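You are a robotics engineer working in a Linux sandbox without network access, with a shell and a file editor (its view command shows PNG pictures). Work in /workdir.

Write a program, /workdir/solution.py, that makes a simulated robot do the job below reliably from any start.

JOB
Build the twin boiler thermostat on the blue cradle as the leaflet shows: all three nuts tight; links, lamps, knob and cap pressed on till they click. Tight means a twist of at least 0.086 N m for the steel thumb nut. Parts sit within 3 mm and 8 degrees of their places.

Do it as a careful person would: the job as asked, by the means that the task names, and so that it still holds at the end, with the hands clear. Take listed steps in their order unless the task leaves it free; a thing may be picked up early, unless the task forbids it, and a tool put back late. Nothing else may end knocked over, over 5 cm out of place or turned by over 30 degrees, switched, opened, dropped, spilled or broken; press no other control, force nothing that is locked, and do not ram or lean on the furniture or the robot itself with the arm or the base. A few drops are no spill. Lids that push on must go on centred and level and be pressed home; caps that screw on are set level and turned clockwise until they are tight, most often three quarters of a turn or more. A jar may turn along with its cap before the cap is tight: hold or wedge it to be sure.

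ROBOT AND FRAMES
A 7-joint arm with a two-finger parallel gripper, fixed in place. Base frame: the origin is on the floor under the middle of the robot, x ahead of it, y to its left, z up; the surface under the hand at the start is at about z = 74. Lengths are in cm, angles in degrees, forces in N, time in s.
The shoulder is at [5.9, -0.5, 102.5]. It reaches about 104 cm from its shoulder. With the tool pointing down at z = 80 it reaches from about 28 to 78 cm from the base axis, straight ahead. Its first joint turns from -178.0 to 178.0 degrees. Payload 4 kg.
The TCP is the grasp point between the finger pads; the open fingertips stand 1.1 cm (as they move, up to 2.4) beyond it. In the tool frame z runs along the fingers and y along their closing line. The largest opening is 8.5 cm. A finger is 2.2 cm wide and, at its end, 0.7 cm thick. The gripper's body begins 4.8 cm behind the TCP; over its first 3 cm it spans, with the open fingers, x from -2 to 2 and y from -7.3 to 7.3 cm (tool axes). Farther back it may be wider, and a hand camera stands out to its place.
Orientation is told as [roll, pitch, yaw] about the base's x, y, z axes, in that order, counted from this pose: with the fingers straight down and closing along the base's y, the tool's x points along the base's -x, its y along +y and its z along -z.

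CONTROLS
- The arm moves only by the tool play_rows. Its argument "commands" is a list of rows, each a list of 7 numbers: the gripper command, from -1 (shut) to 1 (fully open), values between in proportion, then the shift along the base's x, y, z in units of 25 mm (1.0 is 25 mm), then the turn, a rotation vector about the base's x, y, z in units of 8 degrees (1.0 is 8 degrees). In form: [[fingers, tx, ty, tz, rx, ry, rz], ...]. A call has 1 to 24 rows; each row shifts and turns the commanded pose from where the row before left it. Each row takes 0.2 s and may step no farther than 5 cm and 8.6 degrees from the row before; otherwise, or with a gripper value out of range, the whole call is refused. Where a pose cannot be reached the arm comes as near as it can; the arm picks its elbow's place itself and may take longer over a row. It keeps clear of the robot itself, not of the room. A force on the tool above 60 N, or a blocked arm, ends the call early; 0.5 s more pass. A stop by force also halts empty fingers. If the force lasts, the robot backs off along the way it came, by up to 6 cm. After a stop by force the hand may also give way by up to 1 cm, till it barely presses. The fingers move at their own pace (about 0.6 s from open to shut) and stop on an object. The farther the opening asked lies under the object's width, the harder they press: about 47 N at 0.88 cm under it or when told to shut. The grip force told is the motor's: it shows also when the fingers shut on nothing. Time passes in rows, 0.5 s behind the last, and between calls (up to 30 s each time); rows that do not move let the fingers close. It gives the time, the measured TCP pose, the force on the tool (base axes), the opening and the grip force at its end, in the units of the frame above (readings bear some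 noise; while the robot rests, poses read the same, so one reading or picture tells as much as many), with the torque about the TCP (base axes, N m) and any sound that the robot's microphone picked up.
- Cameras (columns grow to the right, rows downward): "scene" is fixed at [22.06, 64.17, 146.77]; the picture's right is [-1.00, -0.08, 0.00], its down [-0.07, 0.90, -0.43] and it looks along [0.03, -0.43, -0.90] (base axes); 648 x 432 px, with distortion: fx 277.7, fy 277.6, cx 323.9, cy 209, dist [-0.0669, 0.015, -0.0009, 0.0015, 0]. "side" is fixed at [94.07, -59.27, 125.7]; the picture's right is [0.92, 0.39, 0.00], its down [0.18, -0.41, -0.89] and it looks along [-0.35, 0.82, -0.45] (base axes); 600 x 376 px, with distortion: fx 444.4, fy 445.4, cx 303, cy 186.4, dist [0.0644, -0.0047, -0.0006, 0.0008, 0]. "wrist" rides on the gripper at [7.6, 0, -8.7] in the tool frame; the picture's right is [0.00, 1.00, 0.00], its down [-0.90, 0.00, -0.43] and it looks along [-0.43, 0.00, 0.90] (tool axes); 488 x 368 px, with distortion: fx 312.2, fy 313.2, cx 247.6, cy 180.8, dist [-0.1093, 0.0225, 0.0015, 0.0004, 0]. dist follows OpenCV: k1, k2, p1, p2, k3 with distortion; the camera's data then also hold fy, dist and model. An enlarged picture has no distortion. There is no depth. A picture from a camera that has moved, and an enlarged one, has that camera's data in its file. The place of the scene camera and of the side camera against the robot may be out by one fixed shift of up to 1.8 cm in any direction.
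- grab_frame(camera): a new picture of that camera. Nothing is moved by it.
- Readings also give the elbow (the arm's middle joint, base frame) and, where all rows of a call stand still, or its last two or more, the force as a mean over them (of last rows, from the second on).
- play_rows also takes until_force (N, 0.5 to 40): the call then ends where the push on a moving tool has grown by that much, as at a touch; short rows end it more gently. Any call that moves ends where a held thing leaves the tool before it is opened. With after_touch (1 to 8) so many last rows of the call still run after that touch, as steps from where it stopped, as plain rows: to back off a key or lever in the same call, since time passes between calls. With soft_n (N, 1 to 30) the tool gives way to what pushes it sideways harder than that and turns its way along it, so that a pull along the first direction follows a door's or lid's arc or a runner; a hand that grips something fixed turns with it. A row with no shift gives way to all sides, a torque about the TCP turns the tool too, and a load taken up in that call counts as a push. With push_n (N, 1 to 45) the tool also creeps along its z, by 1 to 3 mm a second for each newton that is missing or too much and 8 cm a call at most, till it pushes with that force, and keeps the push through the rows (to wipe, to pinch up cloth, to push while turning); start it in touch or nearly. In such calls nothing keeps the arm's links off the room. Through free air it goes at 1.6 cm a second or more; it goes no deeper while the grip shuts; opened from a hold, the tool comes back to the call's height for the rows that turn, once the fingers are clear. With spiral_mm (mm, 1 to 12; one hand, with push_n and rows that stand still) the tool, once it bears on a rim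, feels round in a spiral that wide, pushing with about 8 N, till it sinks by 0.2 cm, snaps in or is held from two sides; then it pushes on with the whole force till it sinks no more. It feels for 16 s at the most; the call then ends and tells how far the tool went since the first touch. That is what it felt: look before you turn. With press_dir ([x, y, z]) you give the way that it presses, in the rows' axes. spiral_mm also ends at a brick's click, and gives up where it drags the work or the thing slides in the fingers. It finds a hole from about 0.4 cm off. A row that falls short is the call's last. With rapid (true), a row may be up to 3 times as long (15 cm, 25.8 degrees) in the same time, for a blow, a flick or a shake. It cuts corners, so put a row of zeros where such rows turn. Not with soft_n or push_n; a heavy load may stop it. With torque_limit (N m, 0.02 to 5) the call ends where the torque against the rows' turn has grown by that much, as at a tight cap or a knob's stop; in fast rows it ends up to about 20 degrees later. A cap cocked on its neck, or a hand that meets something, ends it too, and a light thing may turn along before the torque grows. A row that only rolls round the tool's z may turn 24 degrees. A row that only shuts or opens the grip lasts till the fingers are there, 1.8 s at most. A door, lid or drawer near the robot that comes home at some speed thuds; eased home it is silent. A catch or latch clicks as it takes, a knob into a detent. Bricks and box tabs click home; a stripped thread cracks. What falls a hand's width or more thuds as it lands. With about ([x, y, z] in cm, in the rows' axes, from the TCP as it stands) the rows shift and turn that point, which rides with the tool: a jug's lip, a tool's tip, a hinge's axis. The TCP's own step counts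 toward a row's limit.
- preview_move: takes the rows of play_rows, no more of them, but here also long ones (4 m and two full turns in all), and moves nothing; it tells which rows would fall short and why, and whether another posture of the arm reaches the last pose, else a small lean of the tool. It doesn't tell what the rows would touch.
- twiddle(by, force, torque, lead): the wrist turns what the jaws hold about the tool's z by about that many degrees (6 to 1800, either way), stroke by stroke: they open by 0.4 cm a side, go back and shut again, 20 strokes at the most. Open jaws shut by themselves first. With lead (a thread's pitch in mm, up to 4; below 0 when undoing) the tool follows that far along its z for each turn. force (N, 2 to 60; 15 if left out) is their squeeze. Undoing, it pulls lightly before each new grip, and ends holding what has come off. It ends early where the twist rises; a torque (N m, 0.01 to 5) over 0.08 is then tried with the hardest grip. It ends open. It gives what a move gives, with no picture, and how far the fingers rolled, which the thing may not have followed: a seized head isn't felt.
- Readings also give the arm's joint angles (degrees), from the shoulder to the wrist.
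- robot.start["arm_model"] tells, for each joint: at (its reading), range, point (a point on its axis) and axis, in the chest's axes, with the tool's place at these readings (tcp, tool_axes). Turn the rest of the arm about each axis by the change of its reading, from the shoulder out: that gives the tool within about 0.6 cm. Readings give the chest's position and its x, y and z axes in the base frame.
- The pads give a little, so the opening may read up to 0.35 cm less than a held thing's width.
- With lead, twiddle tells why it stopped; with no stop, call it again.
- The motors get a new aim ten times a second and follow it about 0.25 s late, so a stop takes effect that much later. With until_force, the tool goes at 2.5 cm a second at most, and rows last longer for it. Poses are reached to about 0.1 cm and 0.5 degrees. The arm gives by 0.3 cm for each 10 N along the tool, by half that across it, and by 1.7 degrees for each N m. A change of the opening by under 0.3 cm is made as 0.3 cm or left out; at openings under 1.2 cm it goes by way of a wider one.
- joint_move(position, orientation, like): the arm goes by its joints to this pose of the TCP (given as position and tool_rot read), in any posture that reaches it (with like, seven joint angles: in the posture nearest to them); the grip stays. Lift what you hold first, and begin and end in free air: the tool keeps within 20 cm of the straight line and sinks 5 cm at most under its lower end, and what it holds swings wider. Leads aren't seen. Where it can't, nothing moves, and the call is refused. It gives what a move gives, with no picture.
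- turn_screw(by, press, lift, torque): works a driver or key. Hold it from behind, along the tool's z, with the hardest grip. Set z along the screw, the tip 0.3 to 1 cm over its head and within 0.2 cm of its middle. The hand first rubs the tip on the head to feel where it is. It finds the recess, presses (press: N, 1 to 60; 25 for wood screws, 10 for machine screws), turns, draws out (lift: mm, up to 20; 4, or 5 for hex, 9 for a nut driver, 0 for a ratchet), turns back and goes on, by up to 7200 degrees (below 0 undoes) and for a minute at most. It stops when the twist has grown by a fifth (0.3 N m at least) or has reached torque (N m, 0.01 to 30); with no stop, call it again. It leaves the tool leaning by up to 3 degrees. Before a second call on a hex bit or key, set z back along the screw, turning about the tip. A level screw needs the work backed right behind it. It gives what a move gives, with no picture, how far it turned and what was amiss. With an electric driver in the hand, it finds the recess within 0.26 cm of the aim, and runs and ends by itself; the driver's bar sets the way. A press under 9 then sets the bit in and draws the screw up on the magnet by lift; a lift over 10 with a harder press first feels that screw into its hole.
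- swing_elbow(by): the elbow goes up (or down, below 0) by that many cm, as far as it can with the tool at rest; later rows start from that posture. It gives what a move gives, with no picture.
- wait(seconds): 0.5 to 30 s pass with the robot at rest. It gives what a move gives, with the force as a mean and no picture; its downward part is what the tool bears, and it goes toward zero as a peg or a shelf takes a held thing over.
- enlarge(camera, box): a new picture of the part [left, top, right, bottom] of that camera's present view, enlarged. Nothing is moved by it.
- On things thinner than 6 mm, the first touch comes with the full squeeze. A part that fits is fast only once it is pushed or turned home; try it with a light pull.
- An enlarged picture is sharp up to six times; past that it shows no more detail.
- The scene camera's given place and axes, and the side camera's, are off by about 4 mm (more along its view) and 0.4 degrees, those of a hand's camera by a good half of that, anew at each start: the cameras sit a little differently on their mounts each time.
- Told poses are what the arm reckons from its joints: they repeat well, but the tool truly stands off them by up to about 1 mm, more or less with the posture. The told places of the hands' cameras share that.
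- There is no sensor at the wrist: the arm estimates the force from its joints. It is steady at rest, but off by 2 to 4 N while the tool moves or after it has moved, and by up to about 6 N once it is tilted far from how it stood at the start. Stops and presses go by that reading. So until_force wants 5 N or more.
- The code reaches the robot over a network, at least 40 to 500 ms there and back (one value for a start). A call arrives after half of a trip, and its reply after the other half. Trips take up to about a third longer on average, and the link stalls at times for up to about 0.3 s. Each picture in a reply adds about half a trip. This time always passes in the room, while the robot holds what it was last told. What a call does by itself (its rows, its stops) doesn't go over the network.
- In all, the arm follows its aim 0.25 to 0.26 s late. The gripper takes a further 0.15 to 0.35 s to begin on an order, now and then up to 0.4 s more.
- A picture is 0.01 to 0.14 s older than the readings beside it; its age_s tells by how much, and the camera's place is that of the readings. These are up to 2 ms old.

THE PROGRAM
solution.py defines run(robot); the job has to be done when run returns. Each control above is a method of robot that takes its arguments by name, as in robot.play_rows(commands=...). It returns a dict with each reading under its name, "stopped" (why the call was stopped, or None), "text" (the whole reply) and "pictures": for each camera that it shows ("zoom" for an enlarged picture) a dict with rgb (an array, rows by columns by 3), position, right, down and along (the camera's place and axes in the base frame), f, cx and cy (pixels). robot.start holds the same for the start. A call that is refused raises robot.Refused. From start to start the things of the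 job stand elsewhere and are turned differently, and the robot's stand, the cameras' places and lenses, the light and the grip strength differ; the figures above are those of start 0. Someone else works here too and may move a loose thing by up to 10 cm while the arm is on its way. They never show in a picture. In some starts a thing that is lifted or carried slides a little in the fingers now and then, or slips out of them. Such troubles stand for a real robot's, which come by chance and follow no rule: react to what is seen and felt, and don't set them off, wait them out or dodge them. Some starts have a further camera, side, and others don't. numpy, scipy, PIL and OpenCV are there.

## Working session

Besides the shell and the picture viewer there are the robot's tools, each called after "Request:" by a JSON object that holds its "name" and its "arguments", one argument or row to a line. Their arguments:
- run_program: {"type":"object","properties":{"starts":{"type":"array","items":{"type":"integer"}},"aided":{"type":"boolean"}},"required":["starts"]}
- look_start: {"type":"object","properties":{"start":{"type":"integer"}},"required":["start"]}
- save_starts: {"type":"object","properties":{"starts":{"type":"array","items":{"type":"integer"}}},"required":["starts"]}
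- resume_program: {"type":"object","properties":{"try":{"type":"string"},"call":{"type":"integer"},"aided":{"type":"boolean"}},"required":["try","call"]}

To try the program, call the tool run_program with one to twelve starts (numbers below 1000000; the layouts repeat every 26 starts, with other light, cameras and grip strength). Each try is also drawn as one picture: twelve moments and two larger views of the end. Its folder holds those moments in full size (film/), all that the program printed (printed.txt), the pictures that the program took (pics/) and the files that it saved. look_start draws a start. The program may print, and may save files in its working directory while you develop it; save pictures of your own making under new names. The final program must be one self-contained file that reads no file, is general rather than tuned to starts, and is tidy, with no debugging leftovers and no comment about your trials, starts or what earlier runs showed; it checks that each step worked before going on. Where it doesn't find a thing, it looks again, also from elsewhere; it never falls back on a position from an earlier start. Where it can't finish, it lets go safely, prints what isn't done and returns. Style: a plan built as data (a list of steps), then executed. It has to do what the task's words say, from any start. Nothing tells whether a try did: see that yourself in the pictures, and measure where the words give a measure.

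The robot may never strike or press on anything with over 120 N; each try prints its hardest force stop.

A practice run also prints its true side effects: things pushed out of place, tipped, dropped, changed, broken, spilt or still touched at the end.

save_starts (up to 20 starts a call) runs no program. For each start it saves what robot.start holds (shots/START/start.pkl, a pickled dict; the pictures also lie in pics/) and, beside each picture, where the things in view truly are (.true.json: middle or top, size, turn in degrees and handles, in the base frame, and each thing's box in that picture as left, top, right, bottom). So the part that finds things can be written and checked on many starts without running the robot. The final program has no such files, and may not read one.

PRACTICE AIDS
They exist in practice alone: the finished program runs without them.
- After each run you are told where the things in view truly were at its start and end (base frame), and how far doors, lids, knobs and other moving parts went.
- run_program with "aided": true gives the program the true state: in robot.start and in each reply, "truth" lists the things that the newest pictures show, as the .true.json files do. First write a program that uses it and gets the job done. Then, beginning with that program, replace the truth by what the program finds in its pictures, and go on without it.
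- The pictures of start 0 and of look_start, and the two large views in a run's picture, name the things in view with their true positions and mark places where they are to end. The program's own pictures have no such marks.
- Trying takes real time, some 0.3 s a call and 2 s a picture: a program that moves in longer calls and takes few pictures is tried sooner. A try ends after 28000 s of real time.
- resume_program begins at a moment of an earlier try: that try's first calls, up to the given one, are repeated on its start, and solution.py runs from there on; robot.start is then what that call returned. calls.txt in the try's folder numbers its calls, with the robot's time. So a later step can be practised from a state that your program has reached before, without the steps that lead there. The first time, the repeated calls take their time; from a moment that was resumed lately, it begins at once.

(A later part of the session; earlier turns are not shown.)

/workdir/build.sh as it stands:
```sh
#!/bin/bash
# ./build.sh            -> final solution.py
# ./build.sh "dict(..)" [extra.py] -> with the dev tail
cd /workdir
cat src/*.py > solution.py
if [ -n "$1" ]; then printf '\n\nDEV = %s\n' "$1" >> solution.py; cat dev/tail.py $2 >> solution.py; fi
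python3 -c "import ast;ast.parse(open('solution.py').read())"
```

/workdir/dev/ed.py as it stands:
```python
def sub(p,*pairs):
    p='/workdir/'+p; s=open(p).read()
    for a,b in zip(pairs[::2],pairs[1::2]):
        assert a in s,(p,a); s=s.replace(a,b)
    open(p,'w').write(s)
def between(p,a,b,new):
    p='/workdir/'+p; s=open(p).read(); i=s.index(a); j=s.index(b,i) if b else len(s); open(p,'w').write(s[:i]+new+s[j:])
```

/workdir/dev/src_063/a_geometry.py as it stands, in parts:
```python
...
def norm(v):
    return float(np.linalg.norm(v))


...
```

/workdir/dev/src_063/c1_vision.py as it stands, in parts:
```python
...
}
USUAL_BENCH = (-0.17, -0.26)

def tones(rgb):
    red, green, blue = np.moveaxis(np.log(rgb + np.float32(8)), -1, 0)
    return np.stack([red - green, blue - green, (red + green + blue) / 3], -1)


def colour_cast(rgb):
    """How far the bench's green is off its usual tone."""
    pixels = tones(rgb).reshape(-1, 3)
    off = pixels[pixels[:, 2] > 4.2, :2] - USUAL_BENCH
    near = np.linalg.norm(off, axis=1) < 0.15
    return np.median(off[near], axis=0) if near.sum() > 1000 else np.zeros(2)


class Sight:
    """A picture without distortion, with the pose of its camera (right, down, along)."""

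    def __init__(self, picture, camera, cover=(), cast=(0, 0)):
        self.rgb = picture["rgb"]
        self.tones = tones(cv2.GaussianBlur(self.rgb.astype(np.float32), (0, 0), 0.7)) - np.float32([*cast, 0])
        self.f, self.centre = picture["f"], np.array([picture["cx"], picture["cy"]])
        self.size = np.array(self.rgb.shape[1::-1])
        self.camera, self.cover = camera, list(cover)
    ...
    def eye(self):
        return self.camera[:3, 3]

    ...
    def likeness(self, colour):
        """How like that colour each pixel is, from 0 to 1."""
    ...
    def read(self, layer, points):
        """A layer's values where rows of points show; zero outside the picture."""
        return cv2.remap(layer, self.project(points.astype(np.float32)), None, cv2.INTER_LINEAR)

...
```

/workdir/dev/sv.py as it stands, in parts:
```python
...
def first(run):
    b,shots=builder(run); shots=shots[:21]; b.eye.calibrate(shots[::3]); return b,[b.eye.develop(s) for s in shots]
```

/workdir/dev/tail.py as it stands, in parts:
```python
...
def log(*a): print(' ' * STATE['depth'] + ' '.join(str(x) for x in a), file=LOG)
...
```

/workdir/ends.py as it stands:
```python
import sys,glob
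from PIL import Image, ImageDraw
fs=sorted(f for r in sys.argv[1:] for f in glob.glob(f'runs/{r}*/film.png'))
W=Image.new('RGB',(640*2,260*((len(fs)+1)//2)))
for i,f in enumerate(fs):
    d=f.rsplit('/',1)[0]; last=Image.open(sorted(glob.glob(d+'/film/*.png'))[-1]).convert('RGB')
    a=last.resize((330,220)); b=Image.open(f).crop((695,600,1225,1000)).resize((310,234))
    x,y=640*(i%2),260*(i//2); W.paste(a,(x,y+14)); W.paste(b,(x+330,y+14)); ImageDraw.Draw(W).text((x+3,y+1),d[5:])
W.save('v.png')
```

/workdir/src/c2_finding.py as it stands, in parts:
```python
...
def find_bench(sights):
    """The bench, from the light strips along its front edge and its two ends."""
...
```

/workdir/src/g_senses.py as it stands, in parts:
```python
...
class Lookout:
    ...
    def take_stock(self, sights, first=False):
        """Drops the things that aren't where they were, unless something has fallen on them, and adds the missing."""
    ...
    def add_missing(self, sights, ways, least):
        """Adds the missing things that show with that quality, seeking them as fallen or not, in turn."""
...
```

View /workdir/v.png

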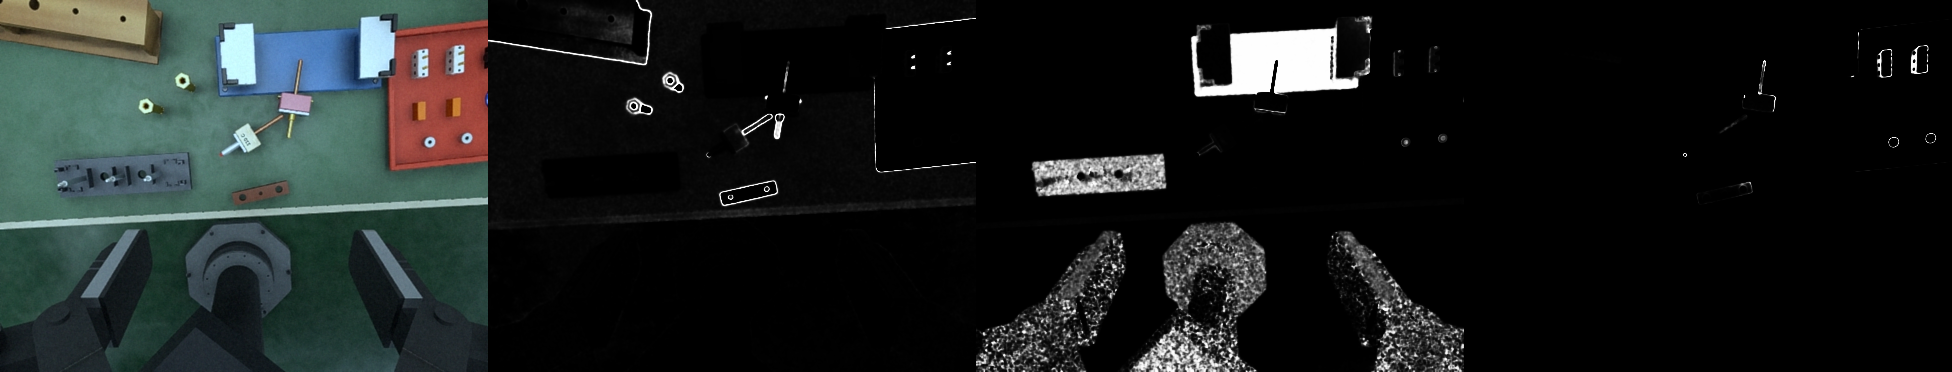

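```bash
cd /workdir; cat > dev/casts.py <<'E'
from dev.sv import *
import os
seen={}
for run in sorted(glob.glob('/workdir/runs/*_start*')):
    n=int(run.split('start')[-1]); Z_=sorted(glob.glob(run+'/pics/*_zoom.png'))
    if len(Z_)>=21 and int(os.path.basename(run)[:3])>=20 and int(os.path.basename(Z_[0])[:3])<12: seen[n]=Z_[:21]
def mode(rgb):
    p=tones(rgb).reshape(-1,3); p=p[p[:,2]>4.2]; off=p[:,:2]-USUAL_BENCH
    H,xe,ye=np.histogram2d(*off.T,bins=40,range=[[-.4,.4]]*2); H=cv2.GaussianBlur(H,(0,0),1)
    i,j=np.unravel_index(H.argmax(),H.shape); c=np.array([xe[i],ye[j]])+.01
    near=np.linalg.norm(off-c,axis=1)<.1
    return np.median(off[near],0), near.mean(), np.median(p[near,2]), len(p)/rgb[...,0].size
if __name__=='__main__':
  for n,Z_ in sorted(seen.items()):
    ims=[cv2.imread(f)[...,::-1] for f in Z_]; rgb=np.concatenate([i.reshape(-1,1,3) for i in ims]).astype(np.float32)
    m,share,light,bright=mode(rgb)
    pad=np.median(tones(np.concatenate([np.vstack([i[285:340,60:110],i[285:340,380:430]]) for i in ims[::3]]).astype(np.float32)).reshape(-1,3),0)
    print(n,'old',colour_cast(rgb).round(2),'mode',m.round(2),'share %.2f light %.2f bright %.2f'%(share,light,bright),'finger',pad.round(2))
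E
time python3 -m dev.casts
```

```text
0 old [ 0.04 -0.05] mode [ 0.03 -0.05] share 0.58 light 4.56 bright 0.84 finger [ 0.07 -0.13  3.78]
1 old [ 0.11 -0.06] mode [ 0.12 -0.05] share 0.58 light 4.56 bright 0.82 finger [ 0.16 -0.13  3.85]
2 old [-0.02  0.03] mode [-0.02  0.03] share 0.52 light 4.50 bright 0.80 finger [ 0.02 -0.05  3.49]
3 old [ 0. -0.] mode [ 0. -0.] share 0.56 light 4.60 bright 0.83 finger [ 0.04 -0.08  3.73]
4 old [-0.    0.03] mode [-0.    0.02] share 0.59 light 4.63 bright 0.79 finger [ 0.04 -0.06  3.94]
5 old [-0.01  0.01] mode [-0.01  0.01] share 0.61 light 4.54 bright 0.79 finger [ 0.04 -0.06  3.85]
6 old [0.01 0.02] mode [0.01 0.02] share 0.57 light 4.63 bright 0.86 finger [ 0.05 -0.07  3.86]
7 old [ 0.02 -0.02] mode [ 0.02 -0.03] share 0.60 light 4.63 bright 0.81 finger [ 0.05 -0.11  3.72]
8 old [-0.02  0.01] mode [-0.02  0.01] share 0.61 light 4.64 bright 0.80 finger [ 0.02 -0.07  3.87]
9 old [-0.07  0.03] mode [-0.08  0.03] share 0.62 light 4.61 bright 0.83 finger [-0.04 -0.04  3.85]
10 old [-0.05  0.05] mode [-0.05  0.05] share 0.59 light 4.71 bright 0.88 finger [-0.02 -0.04  3.9 ]
11 old [ 0.02 -0.04] mode [ 0.02 -0.04] share 0.61 light 4.61 bright 0.84 finger [ 0.06 -0.13  3.77]
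12 old [-0.01  0.01] mode [-0.01  0.01] share 0.62 light 4.56 bright 0.80 finger [ 0.03 -0.06  3.67]
13 old [0.   0.02] mode [0.   0.01] share 0.55 light 4.69 bright 0.89 finger [ 0.04 -0.06  3.92]
14 old [0.02 0.  ] mode [0.01 0.  ] share 0.59 light 4.63 bright 0.82 finger [ 0.05 -0.08  3.86]
15 old [ 0.01 -0.01] mode [ 0.01 -0.01] share 0.57 light 4.54 bright 0.81 finger [ 0.05 -0.09  3.73]
16 old [-0.02  0.01] mode [-0.03  0.01] share 0.62 light 4.66 bright 0.83 finger [ 0.01 -0.06  3.86]
17 old [ 0.04 -0.03] mode [ 0.04 -0.03] share 0.60 light 4.59 bright 0.83 finger [ 0.09 -0.1   3.85]
18 old [ 0.03 -0.03] mode [ 0.03 -0.03] share 0.55 light 4.64 bright 0.87 finger [ 0.07 -0.12  3.7 ]
19 old [ 0.01 -0.01] mode [ 0.01 -0.01] share 0.61 light 4.65 bright 0.84 finger [ 0.04 -0.09  3.85]
20 old [-0.06  0.03] mode [-0.06  0.03] share 0.61 light 4.65 bright 0.83 finger [-0.04 -0.05  3.87]
22 old [-0.03  0.01] mode [-0.03  0.01] share 0.60 light 4.47 bright 0.83 finger [ 0.   -0.06  3.63]
24 old [ 0.02 -0.01] mode [ 0.02 -0.01] share 0.62 light 4.60 bright 0.78 finger [ 0.06 -0.09  3.88]
25 old [0.01 0.03] mode [0.01 0.03] share 0.58 light 4.66 bright 0.79 finger [ 0.04 -0.06  3.84]
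26 old [0.02 0.01] mode [0.02 0.01] share 0.59 light 4.52 bright 0.82 finger [ 0.06 -0.07  3.66]
28 old [-0.03  0.01] mode [-0.03  0.01] share 0.54 light 4.47 bright 0.80 finger [ 0.02 -0.07  3.78]
30 old [0.01 0.01] mode [0.01 0.01] share 0.59 light 4.69 bright 0.79 finger [ 0.04 -0.07  3.83]
31 old [ 0.01 -0.02] mode [ 0.01 -0.02] share 0.60 light 4.52 bright 0.79 finger [ 0.04 -0.09  3.86]
32 old [0.01 0.05] mode [0.01 0.05] share 0.58 light 4.65 bright 0.87 finger [ 0.04 -0.02  3.87]
33 old [0.01 0.01] mode [0.   0.01] share 0.63 light 4.72 bright 0.86 finger [ 0.05 -0.06  3.98]
34 old [0.01 0.  ] mode [0.01 0.  ] share 0.60 light 4.60 bright 0.79 finger [ 0.04 -0.08  3.67]
35 old [-0.01  0.02] mode [-0.01  0.02] share 0.62 light 4.65 bright 0.82 finger [ 0.02 -0.06  3.75]
36 old [-0.01  0.01] mode [-0.01  0.01] share 0.59 light 4.59 bright 0.86 finger [ 0.03 -0.07  3.7 ]
37 old [ 0.02 -0.01] mode [ 0.01 -0.01] share 0.61 light 4.68 bright 0.86 finger [ 0.05 -0.09  3.84]
38 old [-0.02  0.03] mode [-0.02  0.02] share 0.60 light 4.52 bright 0.79 finger [ 0.02 -0.05  3.56]
39 old [ 0.04 -0.01] mode [ 0.04 -0.01] share 0.57 light 4.57 bright 0.86 finger [ 0.08 -0.09  3.77]
40 old [-0.02  0.04] mode [-0.03  0.03] share 0.60 light 4.61 bright 0.81 finger [ 0.02 -0.04  3.78]
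41 old [ 0.01 -0.01] mode [ 0.01 -0.01] share 0.57 light 4.59 bright 0.82 finger [ 0.04 -0.08  3.66]
42 old [-0.02  0.04] mode [-0.02  0.03] share 0.61 light 4.67 bright 0.82 finger [ 0.02 -0.04  3.69]
43 old [-0.01  0.03] mode [-0.01  0.03] share 0.60 light 4.60 bright 0.83 finger [ 0.04 -0.05  3.72]
44 old [-0.05 -0.  ] mode [-0.05 -0.  ] share 0.56 light 4.71 bright 0.87 finger [-0.02 -0.09  3.92]
45 old [-0.02  0.02] mode [-0.02  0.02] share 0.59 light 4.60 bright 0.82 finger [ 0.02 -0.06  3.63]
46 old [-0.01  0.01] mode [-0.01  0.01] share 0.63 light 4.70 bright 0.82 finger [ 0.02 -0.07  3.91]
47 old [ 0.05 -0.03] mode [ 0.05 -0.03] share 0.61 light 4.71 bright 0.84 finger [ 0.08 -0.12  3.9 ]
48 old [-0.03  0.02] mode [-0.03  0.02] share 0.59 light 4.41 bright 0.78 finger [ 0.   -0.06  3.62]
49 old [ 0.01 -0.03] mode [ 0.01 -0.03] share 0.61 light 4.51 bright 0.82 finger [ 0.05 -0.1   3.74]
50 old [ 0.03 -0.  ] mode [ 0.03 -0.  ] share 0.62 light 4.72 bright 0.80 finger [ 0.06 -0.09  3.9 ]
51 old [ 0.05 -0.03] mode [ 0.05 -0.03] share 0.57 light 4.54 bright 0.77 finger [ 0.08 -0.11  3.72]
52 old [ 0. -0.] mode [ 0. -0.] share 0.58 light 4.56 bright 0.84 finger [ 0.04 -0.08  3.8 ]
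53 old [0.01 0.01] mode [0.01 0.01] share 0.59 light 4.60 bright 0.85 finger [ 0.05 -0.07  3.81]
54 old [-0.02  0.02] mode [-0.02  0.02] share 0.54 light 4.72 bright 0.85 finger [ 0.   -0.06  3.86]
55 old [-0.06  0.06] mode [-0.06  0.06] share 0.56 light 4.60 bright 0.83 finger [-0.02 -0.02  3.76]
56 old [-0.    0.03] mode [-0.    0.03] share 0.60 light 4.69 bright 0.80 finger [ 0.03 -0.06  3.9 ]
57 old [ 0.02 -0.01] mode [ 0.02 -0.01] share 0.61 light 4.62 bright 0.81 finger [ 0.06 -0.09  3.83]
58 old [ 0.01 -0.  ] mode [ 0.01 -0.  ] share 0.56 light 4.63 bright 0.87 finger [ 0.04 -0.09  3.7 ]
59 old [ 0.01 -0.01] mode [ 0.01 -0.01] share 0.61 light 4.61 bright 0.81 finger [ 0.04 -0.1   3.72]
60 old [-0.02  0.02] mode [-0.02  0.02] share 0.60 light 4.61 bright 0.81 finger [ 0.02 -0.06  3.6 ]
61 old [ 0.07 -0.03] mode [ 0.07 -0.03] share 0.62 light 4.55 bright 0.81 finger [ 0.11 -0.11  3.82]
62 old [0.03 0.  ] mode [ 0.02 -0.  ] share 0.58 light 4.63 bright 0.86 finger [ 0.06 -0.09  3.57]
63 old [-0.03  0.02] mode [-0.03  0.02] share 0.59 light 4.74 bright 0.87 finger [ 0.   -0.06  3.89]
64 old [-0.02  0.05] mode [-0.02  0.05] share 0.61 light 4.71 bright 0.83 finger [ 0.02 -0.02  3.86]
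65 old [ 0.01 -0.  ] mode [ 0.01 -0.01] share 0.56 light 4.59 bright 0.85 finger [ 0.05 -0.09  3.62]
66 old [ 0.02 -0.  ] mode [ 0.01 -0.  ] share 0.60 light 4.66 bright 0.83 finger [ 0.05 -0.08  3.74]
67 old [0.   0.01] mode [-0.    0.01] share 0.58 light 4.70 bright 0.86 finger [ 0.04 -0.07  3.84]
68 old [0.04 0.01] mode [0.03 0.01] share 0.62 light 4.72 bright 0.85 finger [ 0.07 -0.08  3.89]
69 old [ 0.01 -0.  ] mode [ 0.01 -0.  ] share 0.59 light 4.58 bright 0.83 finger [ 0.05 -0.08  3.74]
70 old [-0. -0.] mode [-0.01 -0.  ] share 0.55 light 4.56 bright 0.83 finger [ 0.03 -0.08  3.73]
71 old [ 0.03 -0.02] mode [ 0.03 -0.02] share 0.59 light 4.57 bright 0.81 finger [ 0.07 -0.11  3.82]
72 old [-0.04  0.02] mode [-0.04  0.02] share 0.60 light 4.57 bright 0.81 finger [ 0.   -0.05  3.82]
73 old [ 0.01 -0.  ] mode [ 0.   -0.01] share 0.60 light 4.62 bright 0.81 finger [ 0.04 -0.09  3.82]
74 old [0.01 0.02] mode [0.01 0.02] share 0.60 light 4.59 bright 0.86 finger [ 0.05 -0.06  3.8 ]
75 old [-0.02  0.04] mode [-0.03  0.04] share 0.60 light 4.60 bright 0.84 finger [ 0.02 -0.04  3.84]
76 old [0.02 0.01] mode [0.02 0.01] share 0.62 light 4.64 bright 0.79 finger [ 0.06 -0.08  3.64]
77 old [0.04 0.05] mode [-0.2   0.15] share 0.57 light 4.64 bright 0.80 finger [-0.19  0.08  3.81]
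78 old [-0.01  0.01] mode [-0.01  0.01] share 0.58 light 4.76 bright 0.88 finger [ 0.02 -0.07  3.91]
119 old [-0.01  0.02] mode [-0.02  0.02] share 0.57 light 4.62 bright 0.84 finger [ 0.02 -0.05  3.79]
145 old [-0.03  0.03] mode [-0.03  0.03] share 0.57 light 4.51 bright 0.80 finger [ 0.01 -0.04  3.83]
171 old [-0.01  0.02] mode [-0.01  0.02] share 0.56 light 4.55 bright 0.82 finger [ 0.03 -0.06  3.76]
197 old [-0.01  0.03] mode [-0.01  0.03] share 0.58 light 4.82 bright 0.89 finger [ 0.03 -0.05  4.01]
real	1m5.851s
user	0m57.104s
sys	0m8.103s
```

Request:
{"name": "save_starts", "arguments": {
  "starts": [5000,5001,5002,5003,5004,5005,5006,5007,5008,5009,5010,5011,5012,5013,5014,5015,5016,5017,5018,5019]
}}

```text
shots/5000: start.pkl, pics/000_scene.true.json, pics/000_wrist.true.json, pics/000_side.true.json
shots/5001: start.pkl, pics/000_scene.true.json, pics/000_wrist.true.json, pics/000_side.true.json
shots/5002: start.pkl, pics/000_scene.true.json, pics/000_wrist.true.json, pics/000_side.true.json
shots/5003: start.pkl, pics/000_scene.true.json, pics/000_wrist.true.json, pics/000_side.true.json
shots/5004: start.pkl, pics/000_scene.true.json, pics/000_wrist.true.json, pics/000_side.true.json
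shots/5005: start.pkl, pics/000_scene.true.json, pics/000_wrist.true.json, pics/000_side.true.json
shots/5006: start.pkl, pics/000_scene.true.json, pics/000_wrist.true.json, pics/000_side.true.json
shots/5007: start.pkl, pics/000_scene.true.json, pics/000_wrist.true.json, pics/000_side.true.json
shots/5008: start.pkl, pics/000_scene.true.json, pics/000_wrist.true.json, pics/000_side.true.json
shots/5009: start.pkl, pics/000_scene.true.json, pics/000_wrist.true.json, pics/000_side.true.json
shots/5010: start.pkl, pics/000_scene.true.json, pics/000_wrist.true.json, pics/000_side.true.json
shots/5011: start.pkl, pics/000_scene.true.json, pics/000_wrist.true.json, pics/000_side.true.json
shots/5012: start.pkl, pics/000_scene.true.json, pics/000_wrist.true.json, pics/000_side.true.json
shots/5013: start.pkl, pics/000_scene.true.json, pics/000_wrist.true.json, pics/000_side.true.json
shots/5014: start.pkl, pics/000_scene.true.json, pics/000_wrist.true.json, pics/000_side.true.json
shots/5015: start.pkl, pics/000_scene.true.json, pics/000_wrist.true.json, pics/000_side.true.json
shots/5016: start.pkl, pics/000_scene.true.json, pics/000_wrist.true.json, pics/000_side.true.json
shots/5017: start.pkl, pics/000_scene.true.json, pics/000_wrist.true.json, pics/000_side.true.json
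shots/5018: start.pkl, pics/000_scene.true.json, pics/000_wrist.true.json, pics/000_side.true.json
shots/5019: start.pkl, pics/000_scene.true.json, pics/000_wrist.true.json, pics/000_side.true.json
```

```bash
cd /workdir; ls shots | wc -l; ls shots/5000 shots/5000/pics; grep -n "cast\|tones(" src/*.py dev/tail.py dev/lib.py | cut -c1-170
```

```text
46
shots/5000:
pics
start.pkl

shots/5000/pics:
000_scene.json
000_scene.png
000_scene.true.json
000_side.json
000_side.png
000_side.true.json
000_wrist.json
000_wrist.png
000_wrist.true.json
src/a_geometry.py:119:        cap = np.broadcast_to(unit(np.cross(rings[0], after[0]).sum(0)), rings[:1].shape)
src/a_geometry.py:166:    normals = np.broadcast_to(np.asarray(normal, float), outline.shape)
src/c1_vision.py:19:def tones(rgb):
src/c1_vision.py:24:def colour_cast(rgb):
src/c1_vision.py:26:    pixels = tones(rgb).reshape(-1, 3)
src/c1_vision.py:35:    def __init__(self, picture, camera, cover=(), cast=(0, 0)):
src/c1_vision.py:37:        self.tones = tones(cv2.GaussianBlur(self.rgb.astype(np.float32), (0, 0), 0.7)) - np.float32([*cast, 0])
src/d_arm.py:213:        self.error, self.cast = np.eye(4), np.zeros(2)
src/d_arm.py:225:        return Sight(picture, camera_pose(picture) @ self.error, cover, self.cast)
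src/d_arm.py:229:        self.cast = colour_cast(np.concatenate([picture["rgb"] for picture, _, _ in shots]))
dev/tail.py:44:        if DEV.get('keep'): pickle.dump(dict(name=name, T=T, pose=r.pose, rgb=s.rgb, f=s.f, cx=s.centre[0], cy=s.centre[1], camera=s.camera, tool=s.cover[0
dev/tail.py:61:    if DEV.get('keep') and not first: pickle.dump(dict(sights=[dict(rgb=s.rgb, f=s.f, cx=s.centre[0], cy=s.centre[1], camera=s.camera, tool=s.cover[0][1], 
dev/lib.py:24:    cast=colour_cast(np.concatenate([p['rgb'] for p in D]))
dev/lib.py:26:    return [Sight(p,camera_pose(p)@E,[(hand_shape(8.5,False),p['tool'])],cast) for p in D]
```

Request:
{"name": "save_starts", "arguments": {
  "starts": [5020,5021,5022,5023,5024,5025,5026,5027,5028,5029,5030,5031,5032,5033,5034,5035,5036,5037,5038,5039]
}}

```text
shots/5020: start.pkl, pics/000_scene.true.json, pics/000_wrist.true.json, pics/000_side.true.json
shots/5021: start.pkl, pics/000_scene.true.json, pics/000_wrist.true.json, pics/000_side.true.json
shots/5022: start.pkl, pics/000_scene.true.json, pics/000_wrist.true.json, pics/000_side.true.json
shots/5023: start.pkl, pics/000_scene.true.json, pics/000_wrist.true.json, pics/000_side.true.json
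shots/5024: start.pkl, pics/000_scene.true.json, pics/000_wrist.true.json, pics/000_side.true.json
shots/5025: start.pkl, pics/000_scene.true.json, pics/000_wrist.true.json, pics/000_side.true.json
shots/5026: start.pkl, pics/000_scene.true.json, pics/000_wrist.true.json, pics/000_side.true.json
shots/5027: start.pkl, pics/000_scene.true.json, pics/000_wrist.true.json, pics/000_side.true.json
shots/5028: start.pkl, pics/000_scene.true.json, pics/000_wrist.true.json, pics/000_side.true.json
shots/5029: start.pkl, pics/000_scene.true.json, pics/000_wrist.true.json, pics/000_side.true.json
shots/5030: start.pkl, pics/000_scene.true.json, pics/000_wrist.true.json, pics/000_side.true.json
shots/5031: start.pkl, pics/000_scene.true.json, pics/000_wrist.true.json, pics/000_side.true.json
shots/5032: start.pkl, pics/000_scene.true.json, pics/000_wrist.true.json, pics/000_side.true.json
shots/5033: start.pkl, pics/000_scene.true.json, pics/000_wrist.true.json, pics/000_side.true.json
shots/5034: start.pkl, pics/000_scene.true.json, pics/000_wrist.true.json, pics/000_side.true.json
shots/5035: start.pkl, pics/000_scene.true.json, pics/000_wrist.true.json, pics/000_side.true.json
shots/5036: start.pkl, pics/000_scene.true.json, pics/000_wrist.true.json, pics/000_side.true.json
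shots/5037: start.pkl, pics/000_scene.true.json, pics/000_wrist.true.json, pics/000_side.true.json
shots/5038: start.pkl, pics/000_scene.true.json, pics/000_wrist.true.json, pics/000_side.true.json
shots/5039: start.pkl, pics/000_scene.true.json, pics/000_wrist.true.json, pics/000_side.true.json
```

Request:
{"name": "save_starts", "arguments": {
  "starts": [5040,5041,5042,5043,5044,5045,5046,5047,5048,5049,5050,5051,5052,5053,5054,5055,5056,5057,5058,5059]
}}

```text
shots/5040: start.pkl, pics/000_scene.true.json, pics/000_wrist.true.json, pics/000_side.true.json
shots/5041: start.pkl, pics/000_scene.true.json, pics/000_wrist.true.json, pics/000_side.true.json
shots/5042: start.pkl, pics/000_scene.true.json, pics/000_wrist.true.json, pics/000_side.true.json
shots/5043: start.pkl, pics/000_scene.true.json, pics/000_wrist.true.json, pics/000_side.true.json
shots/5044: start.pkl, pics/000_scene.true.json, pics/000_wrist.true.json, pics/000_side.true.json
shots/5045: start.pkl, pics/000_scene.true.json, pics/000_wrist.true.json, pics/000_side.true.json
shots/5046: start.pkl, pics/000_scene.true.json, pics/000_wrist.true.json, pics/000_side.true.json
shots/5047: start.pkl, pics/000_scene.true.json, pics/000_wrist.true.json, pics/000_side.true.json
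shots/5048: start.pkl, pics/000_scene.true.json, pics/000_wrist.true.json, pics/000_side.true.json
shots/5049: start.pkl, pics/000_scene.true.json, pics/000_wrist.true.json, pics/000_side.true.json
shots/5050: start.pkl, pics/000_scene.true.json, pics/000_wrist.true.json, pics/000_side.true.json
shots/5051: start.pkl, pics/000_scene.true.json, pics/000_wrist.true.json, pics/000_side.true.json
shots/5052: start.pkl, pics/000_scene.true.json, pics/000_wrist.true.json, pics/000_side.true.json
shots/5053: start.pkl, pics/000_scene.true.json, pics/000_wrist.true.json, pics/000_side.true.json
shots/5054: start.pkl, pics/000_scene.true.json, pics/000_wrist.true.json, pics/000_side.true.json
shots/5055: start.pkl, pics/000_scene.true.json, pics/000_wrist.true.json, pics/000_side.true.json
shots/5056: start.pkl, pics/000_scene.true.json, pics/000_wrist.true.json, pics/000_side.true.json
shots/5057: start.pkl, pics/000_scene.true.json, pics/000_wrist.true.json, pics/000_side.true.json
shots/5058: start.pkl, pics/000_scene.true.json, pics/000_wrist.true.json, pics/000_side.true.json
shots/5059: start.pkl, pics/000_scene.true.json, pics/000_wrist.true.json, pics/000_side.true.json
```

Request:
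{"name": "save_starts", "arguments": {
  "starts": [5060,5061,5062,5063,5064,5065,5066,5067,5068,5069,5070,5071,5072,5073,5074,5075,5076,5077,5078,5079]
}}

```text
shots/5060: start.pkl, pics/000_scene.true.json, pics/000_wrist.true.json, pics/000_side.true.json
shots/5061: start.pkl, pics/000_scene.true.json, pics/000_wrist.true.json, pics/000_side.true.json
shots/5062: start.pkl, pics/000_scene.true.json, pics/000_wrist.true.json, pics/000_side.true.json
shots/5063: start.pkl, pics/000_scene.true.json, pics/000_wrist.true.json, pics/000_side.true.json
shots/5064: start.pkl, pics/000_scene.true.json, pics/000_wrist.true.json, pics/000_side.true.json
shots/5065: start.pkl, pics/000_scene.true.json, pics/000_wrist.true.json, pics/000_side.true.json
shots/5066: start.pkl, pics/000_scene.true.json, pics/000_wrist.true.json, pics/000_side.true.json
shots/5067: start.pkl, pics/000_scene.true.json, pics/000_wrist.true.json, pics/000_side.true.json
shots/5068: start.pkl, pics/000_scene.true.json, pics/000_wrist.true.json, pics/000_side.true.json
shots/5069: start.pkl, pics/000_scene.true.json, pics/000_wrist.true.json, pics/000_side.true.json
shots/5070: start.pkl, pics/000_scene.true.json, pics/000_wrist.true.json, pics/000_side.true.json
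shots/5071: start.pkl, pics/000_scene.true.json, pics/000_wrist.true.json, pics/000_side.true.json
shots/5072: start.pkl, pics/000_scene.true.json, pics/000_wrist.true.json, pics/000_side.true.json
shots/5073: start.pkl, pics/000_scene.true.json, pics/000_wrist.true.json, pics/000_side.true.json
shots/5074: start.pkl, pics/000_scene.true.json, pics/000_wrist.true.json, pics/000_side.true.json
shots/5075: start.pkl, pics/000_scene.true.json, pics/000_wrist.true.json, pics/000_side.true.json
shots/5076: start.pkl, pics/000_scene.true.json, pics/000_wrist.true.json, pics/000_side.true.json
shots/5077: start.pkl, pics/000_scene.true.json, pics/000_wrist.true.json, pics/000_side.true.json
shots/5078: start.pkl, pics/000_scene.true.json, pics/000_wrist.true.json, pics/000_side.true.json
shots/5079: start.pkl, pics/000_scene.true.json, pics/000_wrist.true.json, pics/000_side.true.json
```

Request:
{"name": "save_starts", "arguments": {
  "starts": [5080,5081,5082,5083,5084,5085,5086,5087,5088,5089,5090,5091,5092,5093,5094,5095,5096,5097,5098,5099]
}}

```text
shots/5080: start.pkl, pics/000_scene.true.json, pics/000_wrist.true.json, pics/000_side.true.json
shots/5081: start.pkl, pics/000_scene.true.json, pics/000_wrist.true.json, pics/000_side.true.json
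shots/5082: start.pkl, pics/000_scene.true.json, pics/000_wrist.true.json, pics/000_side.true.json
shots/5083: start.pkl, pics/000_scene.true.json, pics/000_wrist.true.json, pics/000_side.true.json
shots/5084: start.pkl, pics/000_scene.true.json, pics/000_wrist.true.json, pics/000_side.true.json
shots/5085: start.pkl, pics/000_scene.true.json, pics/000_wrist.true.json, pics/000_side.true.json
shots/5086: start.pkl, pics/000_scene.true.json, pics/000_wrist.true.json, pics/000_side.true.json
shots/5087: start.pkl, pics/000_scene.true.json, pics/000_wrist.true.json, pics/000_side.true.json
shots/5088: start.pkl, pics/000_scene.true.json, pics/000_wrist.true.json, pics/000_side.true.json
shots/5089: start.pkl, pics/000_scene.true.json, pics/000_wrist.true.json, pics/000_side.true.json
shots/5090: start.pkl, pics/000_scene.true.json, pics/000_wrist.true.json, pics/000_side.true.json
shots/5091: start.pkl, pics/000_scene.true.json, pics/000_wrist.true.json, pics/000_side.true.json
shots/5092: start.pkl, pics/000_scene.true.json, pics/000_wrist.true.json, pics/000_side.true.json
shots/5093: start.pkl, pics/000_scene.true.json, pics/000_wrist.true.json, pics/000_side.true.json
shots/5094: start.pkl, pics/000_scene.true.json, pics/000_wrist.true.json, pics/000_side.true.json
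shots/5095: start.pkl, pics/000_scene.true.json, pics/000_wrist.true.json, pics/000_side.true.json
shots/5096: start.pkl, pics/000_scene.true.json, pics/000_wrist.true.json, pics/000_side.true.json
shots/5097: start.pkl, pics/000_scene.true.json, pics/000_wrist.true.json, pics/000_side.true.json
shots/5098: start.pkl, pics/000_scene.true.json, pics/000_wrist.true.json, pics/000_side.true.json
shots/5099: start.pkl, pics/000_scene.true.json, pics/000_wrist.true.json, pics/000_side.true.json
```

```bash
cd /workdir; cat > dev/tails.py <<'E'
from dev.sv import *
import os
rows=[]
fs={int(f.split('/')[-3].split('start')[-1]):f for f in sorted(glob.glob('/workdir/runs/*/pics/000_wrist.png'))[::-1]}
fs.update({int(f.split('/')[-3]):f for f in glob.glob('/workdir/shots/5???/pics/000_wrist.png')})
for n,f in sorted(fs.items()):
    i=cv2.imread(f)[...,::-1].astype(np.float32); P=[i[300:345,30:85],i[300:345,405:460]]
    t=np.median(tones(np.vstack(P)).reshape(-1,3),0)
    g=i.mean(2); grain=np.median(abs(g-cv2.medianBlur(g,3))[150:360].ravel()+0)*0+np.percentile(abs(g-cv2.GaussianBlur(g,(0,0),1.2)),50)
    gm=np.hypot(cv2.Scharr(g,-1,1,0),cv2.Scharr(g,-1,0,1)); g2=cv2.GaussianBlur(g,(0,0),1.5); gm2=np.hypot(cv2.Scharr(g2,-1,1,0),cv2.Scharr(g2,-1,0,1))
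    k=gm2>np.percentile(gm2,99.5); rows.append([n,*t,np.median(tones(i)[...,2]),grain,np.median(gm[k]/gm2[k])])
R=np.array(rows); np.set_printoptions(precision=2,suppress=True,linewidth=200)
print(len(R))
for j,name in enumerate(['r','b','finger light','median light','grain','sharp'],1):
    o=np.argsort(R[:,j]); print(name,'median %.2f'%np.median(R[:,j]),'low',[(int(R[k,0]),round(R[k,j],2)) for k in o[:5]],'high',[(int(R[k,0]),round(R[k,j],2)) for k in o[-5:]])
E
python3 -m dev.tails | sed 's/np.float64//g'
```

```text
179
r median 0.00 low [(77, (-0.25)), (20, (-0.08)), (9, (-0.07)), (5052, (-0.05)), (5099, (-0.05))] high [(5033, (0.07)), (5083, (0.07)), (61, (0.1)), (5078, (0.11)), (1, (0.14))]
b median -0.08 low [(5033, (-0.19)), (1, (-0.15)), (0, (-0.13)), (5066, (-0.13)), (47, (-0.13))] high [(5034, (-0.04)), (5058, (-0.04)), (5099, (-0.03)), (32, (-0.03)), (77, (0.09))]
finger light median 3.20 low [(5006, (2.94)), (5049, (2.94)), (2, (2.94)), (5012, (2.99)), (59, (2.99))] high [(5044, (3.45)), (5083, (3.46)), (5048, (3.48)), (5066, (3.49)), (33, (3.49))]
median light median 4.46 low [(51, (4.05)), (48, (4.07)), (73, (4.11)), (52, (4.12)), (24, (4.16))] high [(10, (4.72)), (5040, (4.72)), (5044, (4.72)), (18, (4.74)), (5066, (4.8))]
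grain median 0.85 low [(24, (0.49)), (5087, (0.49)), (119, (0.5)), (5060, (0.51)), (67, (0.52))] high [(171, (1.59)), (18, (1.59)), (41, (1.64)), (5071, (1.64)), (5046, (1.69))]
sharp median 1.76 low [(5006, (1.34)), (1, (1.42)), (5077, (1.45)), (5075, (1.46)), (36, (1.47))] high [(52, (2.15)), (65, (2.16)), (33, (2.2)), (11, (2.2)), (16, (2.22))]
```

```bash
cd /workdir; python3 - <<'E'
exec(open('/workdir/dev/ed.py').read())
between('src/c1_vision.py','USUAL_BENCH = ','class Sight:','''USUAL_BENCH = (-0.17, -0.26, 4.62)


def tones(rgb, cast=0):
    """Tints and brightness, rid of a cast; a burnt-out channel is taken to be no weaker than the middle one."""
    levels = np.log(rgb + np.float32(8)) - np.float32(cast)
    middle = np.sort(levels, axis=-1)[..., 1:2]
    red, green, blue = np.moveaxis(np.where(rgb > 245, np.maximum(levels, middle), levels), -1, 0)
    return np.stack([red - green, blue - green, (red + green + blue) / 3], -1)


def colour_cast(rgb):
    """How far the logarithms of red, green and blue are off, judged by the commonest tint, which is the bench's."""
    pixels = tones(rgb[::2, ::2]).reshape(-1, 3)
    off = pixels[pixels[:, 2] >= np.percentile(pixels[:, 2], 20)] - USUAL_BENCH
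    red, blue, light = np.median(off, axis=0)
    for _ in range(2):
        spread = np.hypot(off[:, 0] - red, off[:, 1] - blue)
        red, blue, light = np.median(off[spread <= np.median(spread)], axis=0)
    return np.array([red, 0, blue]) - (red + blue) / 3 + light - np.clip(light, -0.2, 0.2)


''')
sub('src/c1_vision.py','cover=(), cast=(0, 0)):','cover=(), cast=0):',
 "self.tones = tones(cv2.GaussianBlur(self.rgb.astype(np.float32), (0, 0), 0.7)) - np.float32([*cast, 0])",
 "self.tones = tones(cv2.GaussianBlur(self.rgb.astype(np.float32), (0, 0), 0.7), cast)")
sub('src/d_arm.py',"np.eye(4), np.zeros(2)","np.eye(4), np.zeros(3)")
E
head -12 dev/lib.py; cat > dev/c77.py <<'E'
from dev.sv import *
import sys, time
import dev.lib as L
for run in sys.argv[1:]:
    b,sights=first(run); t0=time.time()
    b.things=[find_bench(sights[::3])]; out=[]
    G=b.add_missing.__func__.__globals__; f0=G['find']
    def find_(name,*a,**k):
        r=f0(name,*a,**k); out.append('%s %.2f'%(name[:5],r[0].quality if r else 0)); return r
    G['find']=find_; b.take_stock(sights,True); G['find']=f0
    print(run,'cast',np.round(b.eye.cast,2),len(b.things),'%.0fs'%(time.time()-t0),' '.join(out),flush=True)
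    if run=='071_start77':
        s=sights[3]; ims=[s.rgb[...,::-1]]+[cv2.cvtColor((255*s.likeness(c)).astype(np.uint8),8) for c in ('bench','blue','white')]
        cv2.imwrite('v.png',np.hstack(ims))
E
./build.sh; (python3 -m dev.c77 071_start77 071_start75 071_start78 > /tmp/n1.txt 2>&1 &  python3 -m dev.c77 071_start76 062_start64 055_start61 > /tmp/n2.txt 2>&1; wait); cat /tmp/n1.txt /tmp/n2.txt
```

```text
import sys,glob,pickle,json,time,os
sys.path.insert(0,'/workdir')
from dev_common import load,montage,proj,rectify
for _f in sorted(glob.glob('/workdir/src/*.py')): exec(compile(open(_f).read(),_f,'exec'))
np.set_printoptions(precision=2,suppress=True,linewidth=170)
def place(x,y,z,yaw): return shift(x,y,z)@turn(Z,yaw)
def overlay(s,things,gain=1.3,scale=1,others=True):
    im=(255*(s.rgb[...,::-1]/255.)**(1/gain)).astype(np.uint8).copy()
    if scale!=1: im=cv2.resize(im,None,fx=scale,fy=scale,interpolation=cv2.INTER_CUBIC)
    for k,(sh,T) in enumerate(things):
        if not s.shows(apply(T,sh.points)).any(): continue
        o=outline(sh,T,s,things[:k]+things[k+1:] if others else [],700)
071_start77 cast [-0.19  0.02  0.17] 25 27s cradl 0.59 tray 0.78 rack 0.88 leafl 0.74 hood 0.80 plate 0.85 contr 0.62 limit 0.64 bar 0.87 sleev 0.78 sleev 0.74 knob 0.71 link 0.72 link 0.70 termi 0.60 termi 0.58 gland 0.58 gland 0.56 green 0.64 red l 0.68 cap 0.53 nut 0.66 nut 0.64 nut 0.56
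071_start75 cast [-0.03 -0.    0.03] 25 25s cradl 0.67 tray 0.83 rack 0.84 leafl 0.74 hood 0.82 plate 0.87 contr 0.65 limit 0.66 bar 0.86 sleev 0.85 sleev 0.84 knob 0.73 link 0.67 link 0.65 termi 0.62 termi 0.62 gland 0.60 gland 0.58 green 0.74 red l 0.73 cap 0.50 nut 0.70 nut 0.68 nut 0.67
071_start78 cast [-0.01 -0.    0.01] 25 24s cradl 0.61 tray 0.75 rack 0.85 leafl 0.72 hood 0.80 plate 0.81 contr 0.72 limit 0.49 bar 0.81 sleev 0.73 sleev 0.60 knob 0.74 link 0.77 link 0.50 termi 0.68 termi 0.65 gland 0.53 gland 0.50 green 0.63 red l 0.61 cap 0.42 nut 0.79 nut 0.78 nut 0.77
071_start76 cast [ 0.01 -0.01 -0.  ] 25 31s cradl 0.62 tray 0.77 rack 0.87 leafl 0.71 hood 0.79 plate 0.88 contr 0.52 limit 0.60 bar 0.89 sleev 0.77 sleev 0.73 knob 0.69 link 0.72 link 0.72 termi 0.62 termi 0.61 gland 0.56 gland 0.54 green 0.62 red l 0.65 cap 0.47 nut 0.69 nut 0.69 nut 0.68
062_start64 cast [-0.03 -0.01  0.04] 25 25s cradl 0.77 tray 0.76 rack 0.83 leafl 0.74 hood 0.86 plate 0.90 contr 0.68 limit 0.72 bar 0.91 sleev 0.84 sleev 0.78 knob 0.74 link 0.71 link 0.67 termi 0.67 termi 0.63 gland 0.59 gland 0.59 green 0.64 red l 0.70 cap 0.53 nut 0.73 nut 0.71 nut 0.68
055_start61 cast [ 0.06 -0.01 -0.05] 25 26s cradl 0.65 tray 0.77 rack 0.74 leafl 0.68 hood 0.77 plate 0.79 contr 0.62 limit 0.63 bar 0.76 sleev 0.71 sleev 0.62 knob 0.69 link 0.70 link 0.65 termi 0.64 termi 0.60 gland 0.56 gland 0.55 green 0.56 red l 0.61 cap 0.52 nut 0.78 nut 0.75 nut 0.65
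```

View /workdir/v.png

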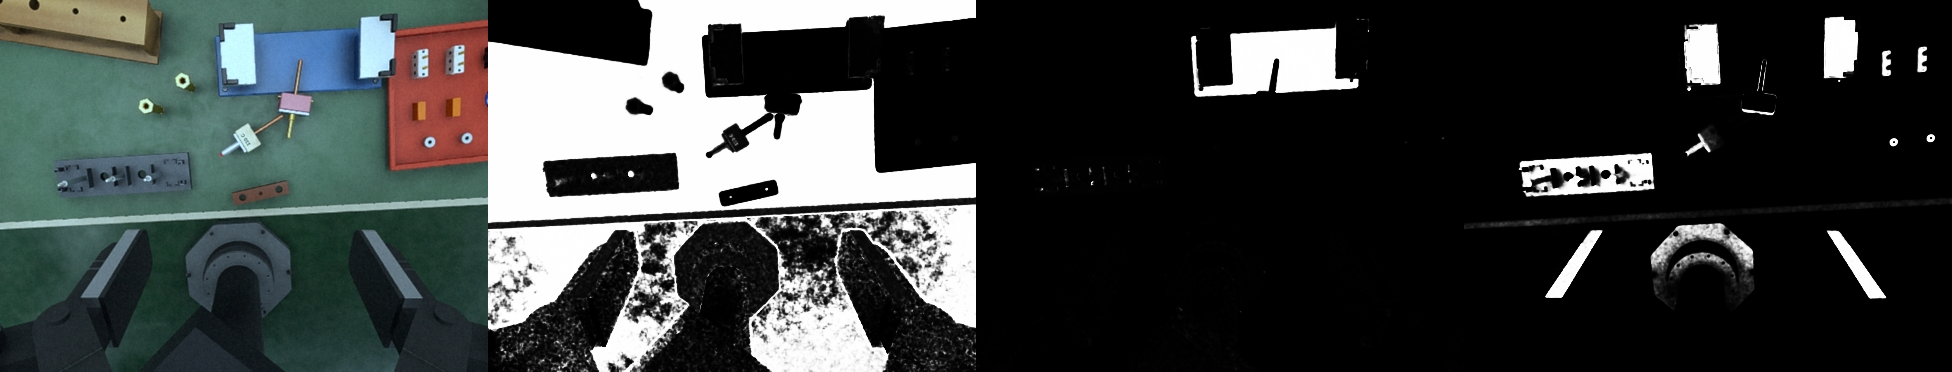

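```bash
cd /workdir; ./build.sh; awk 'length>120' solution.py; cp solution.py dev/solution_072.py; python3 ends.py 071
```

```text
(no output)
```

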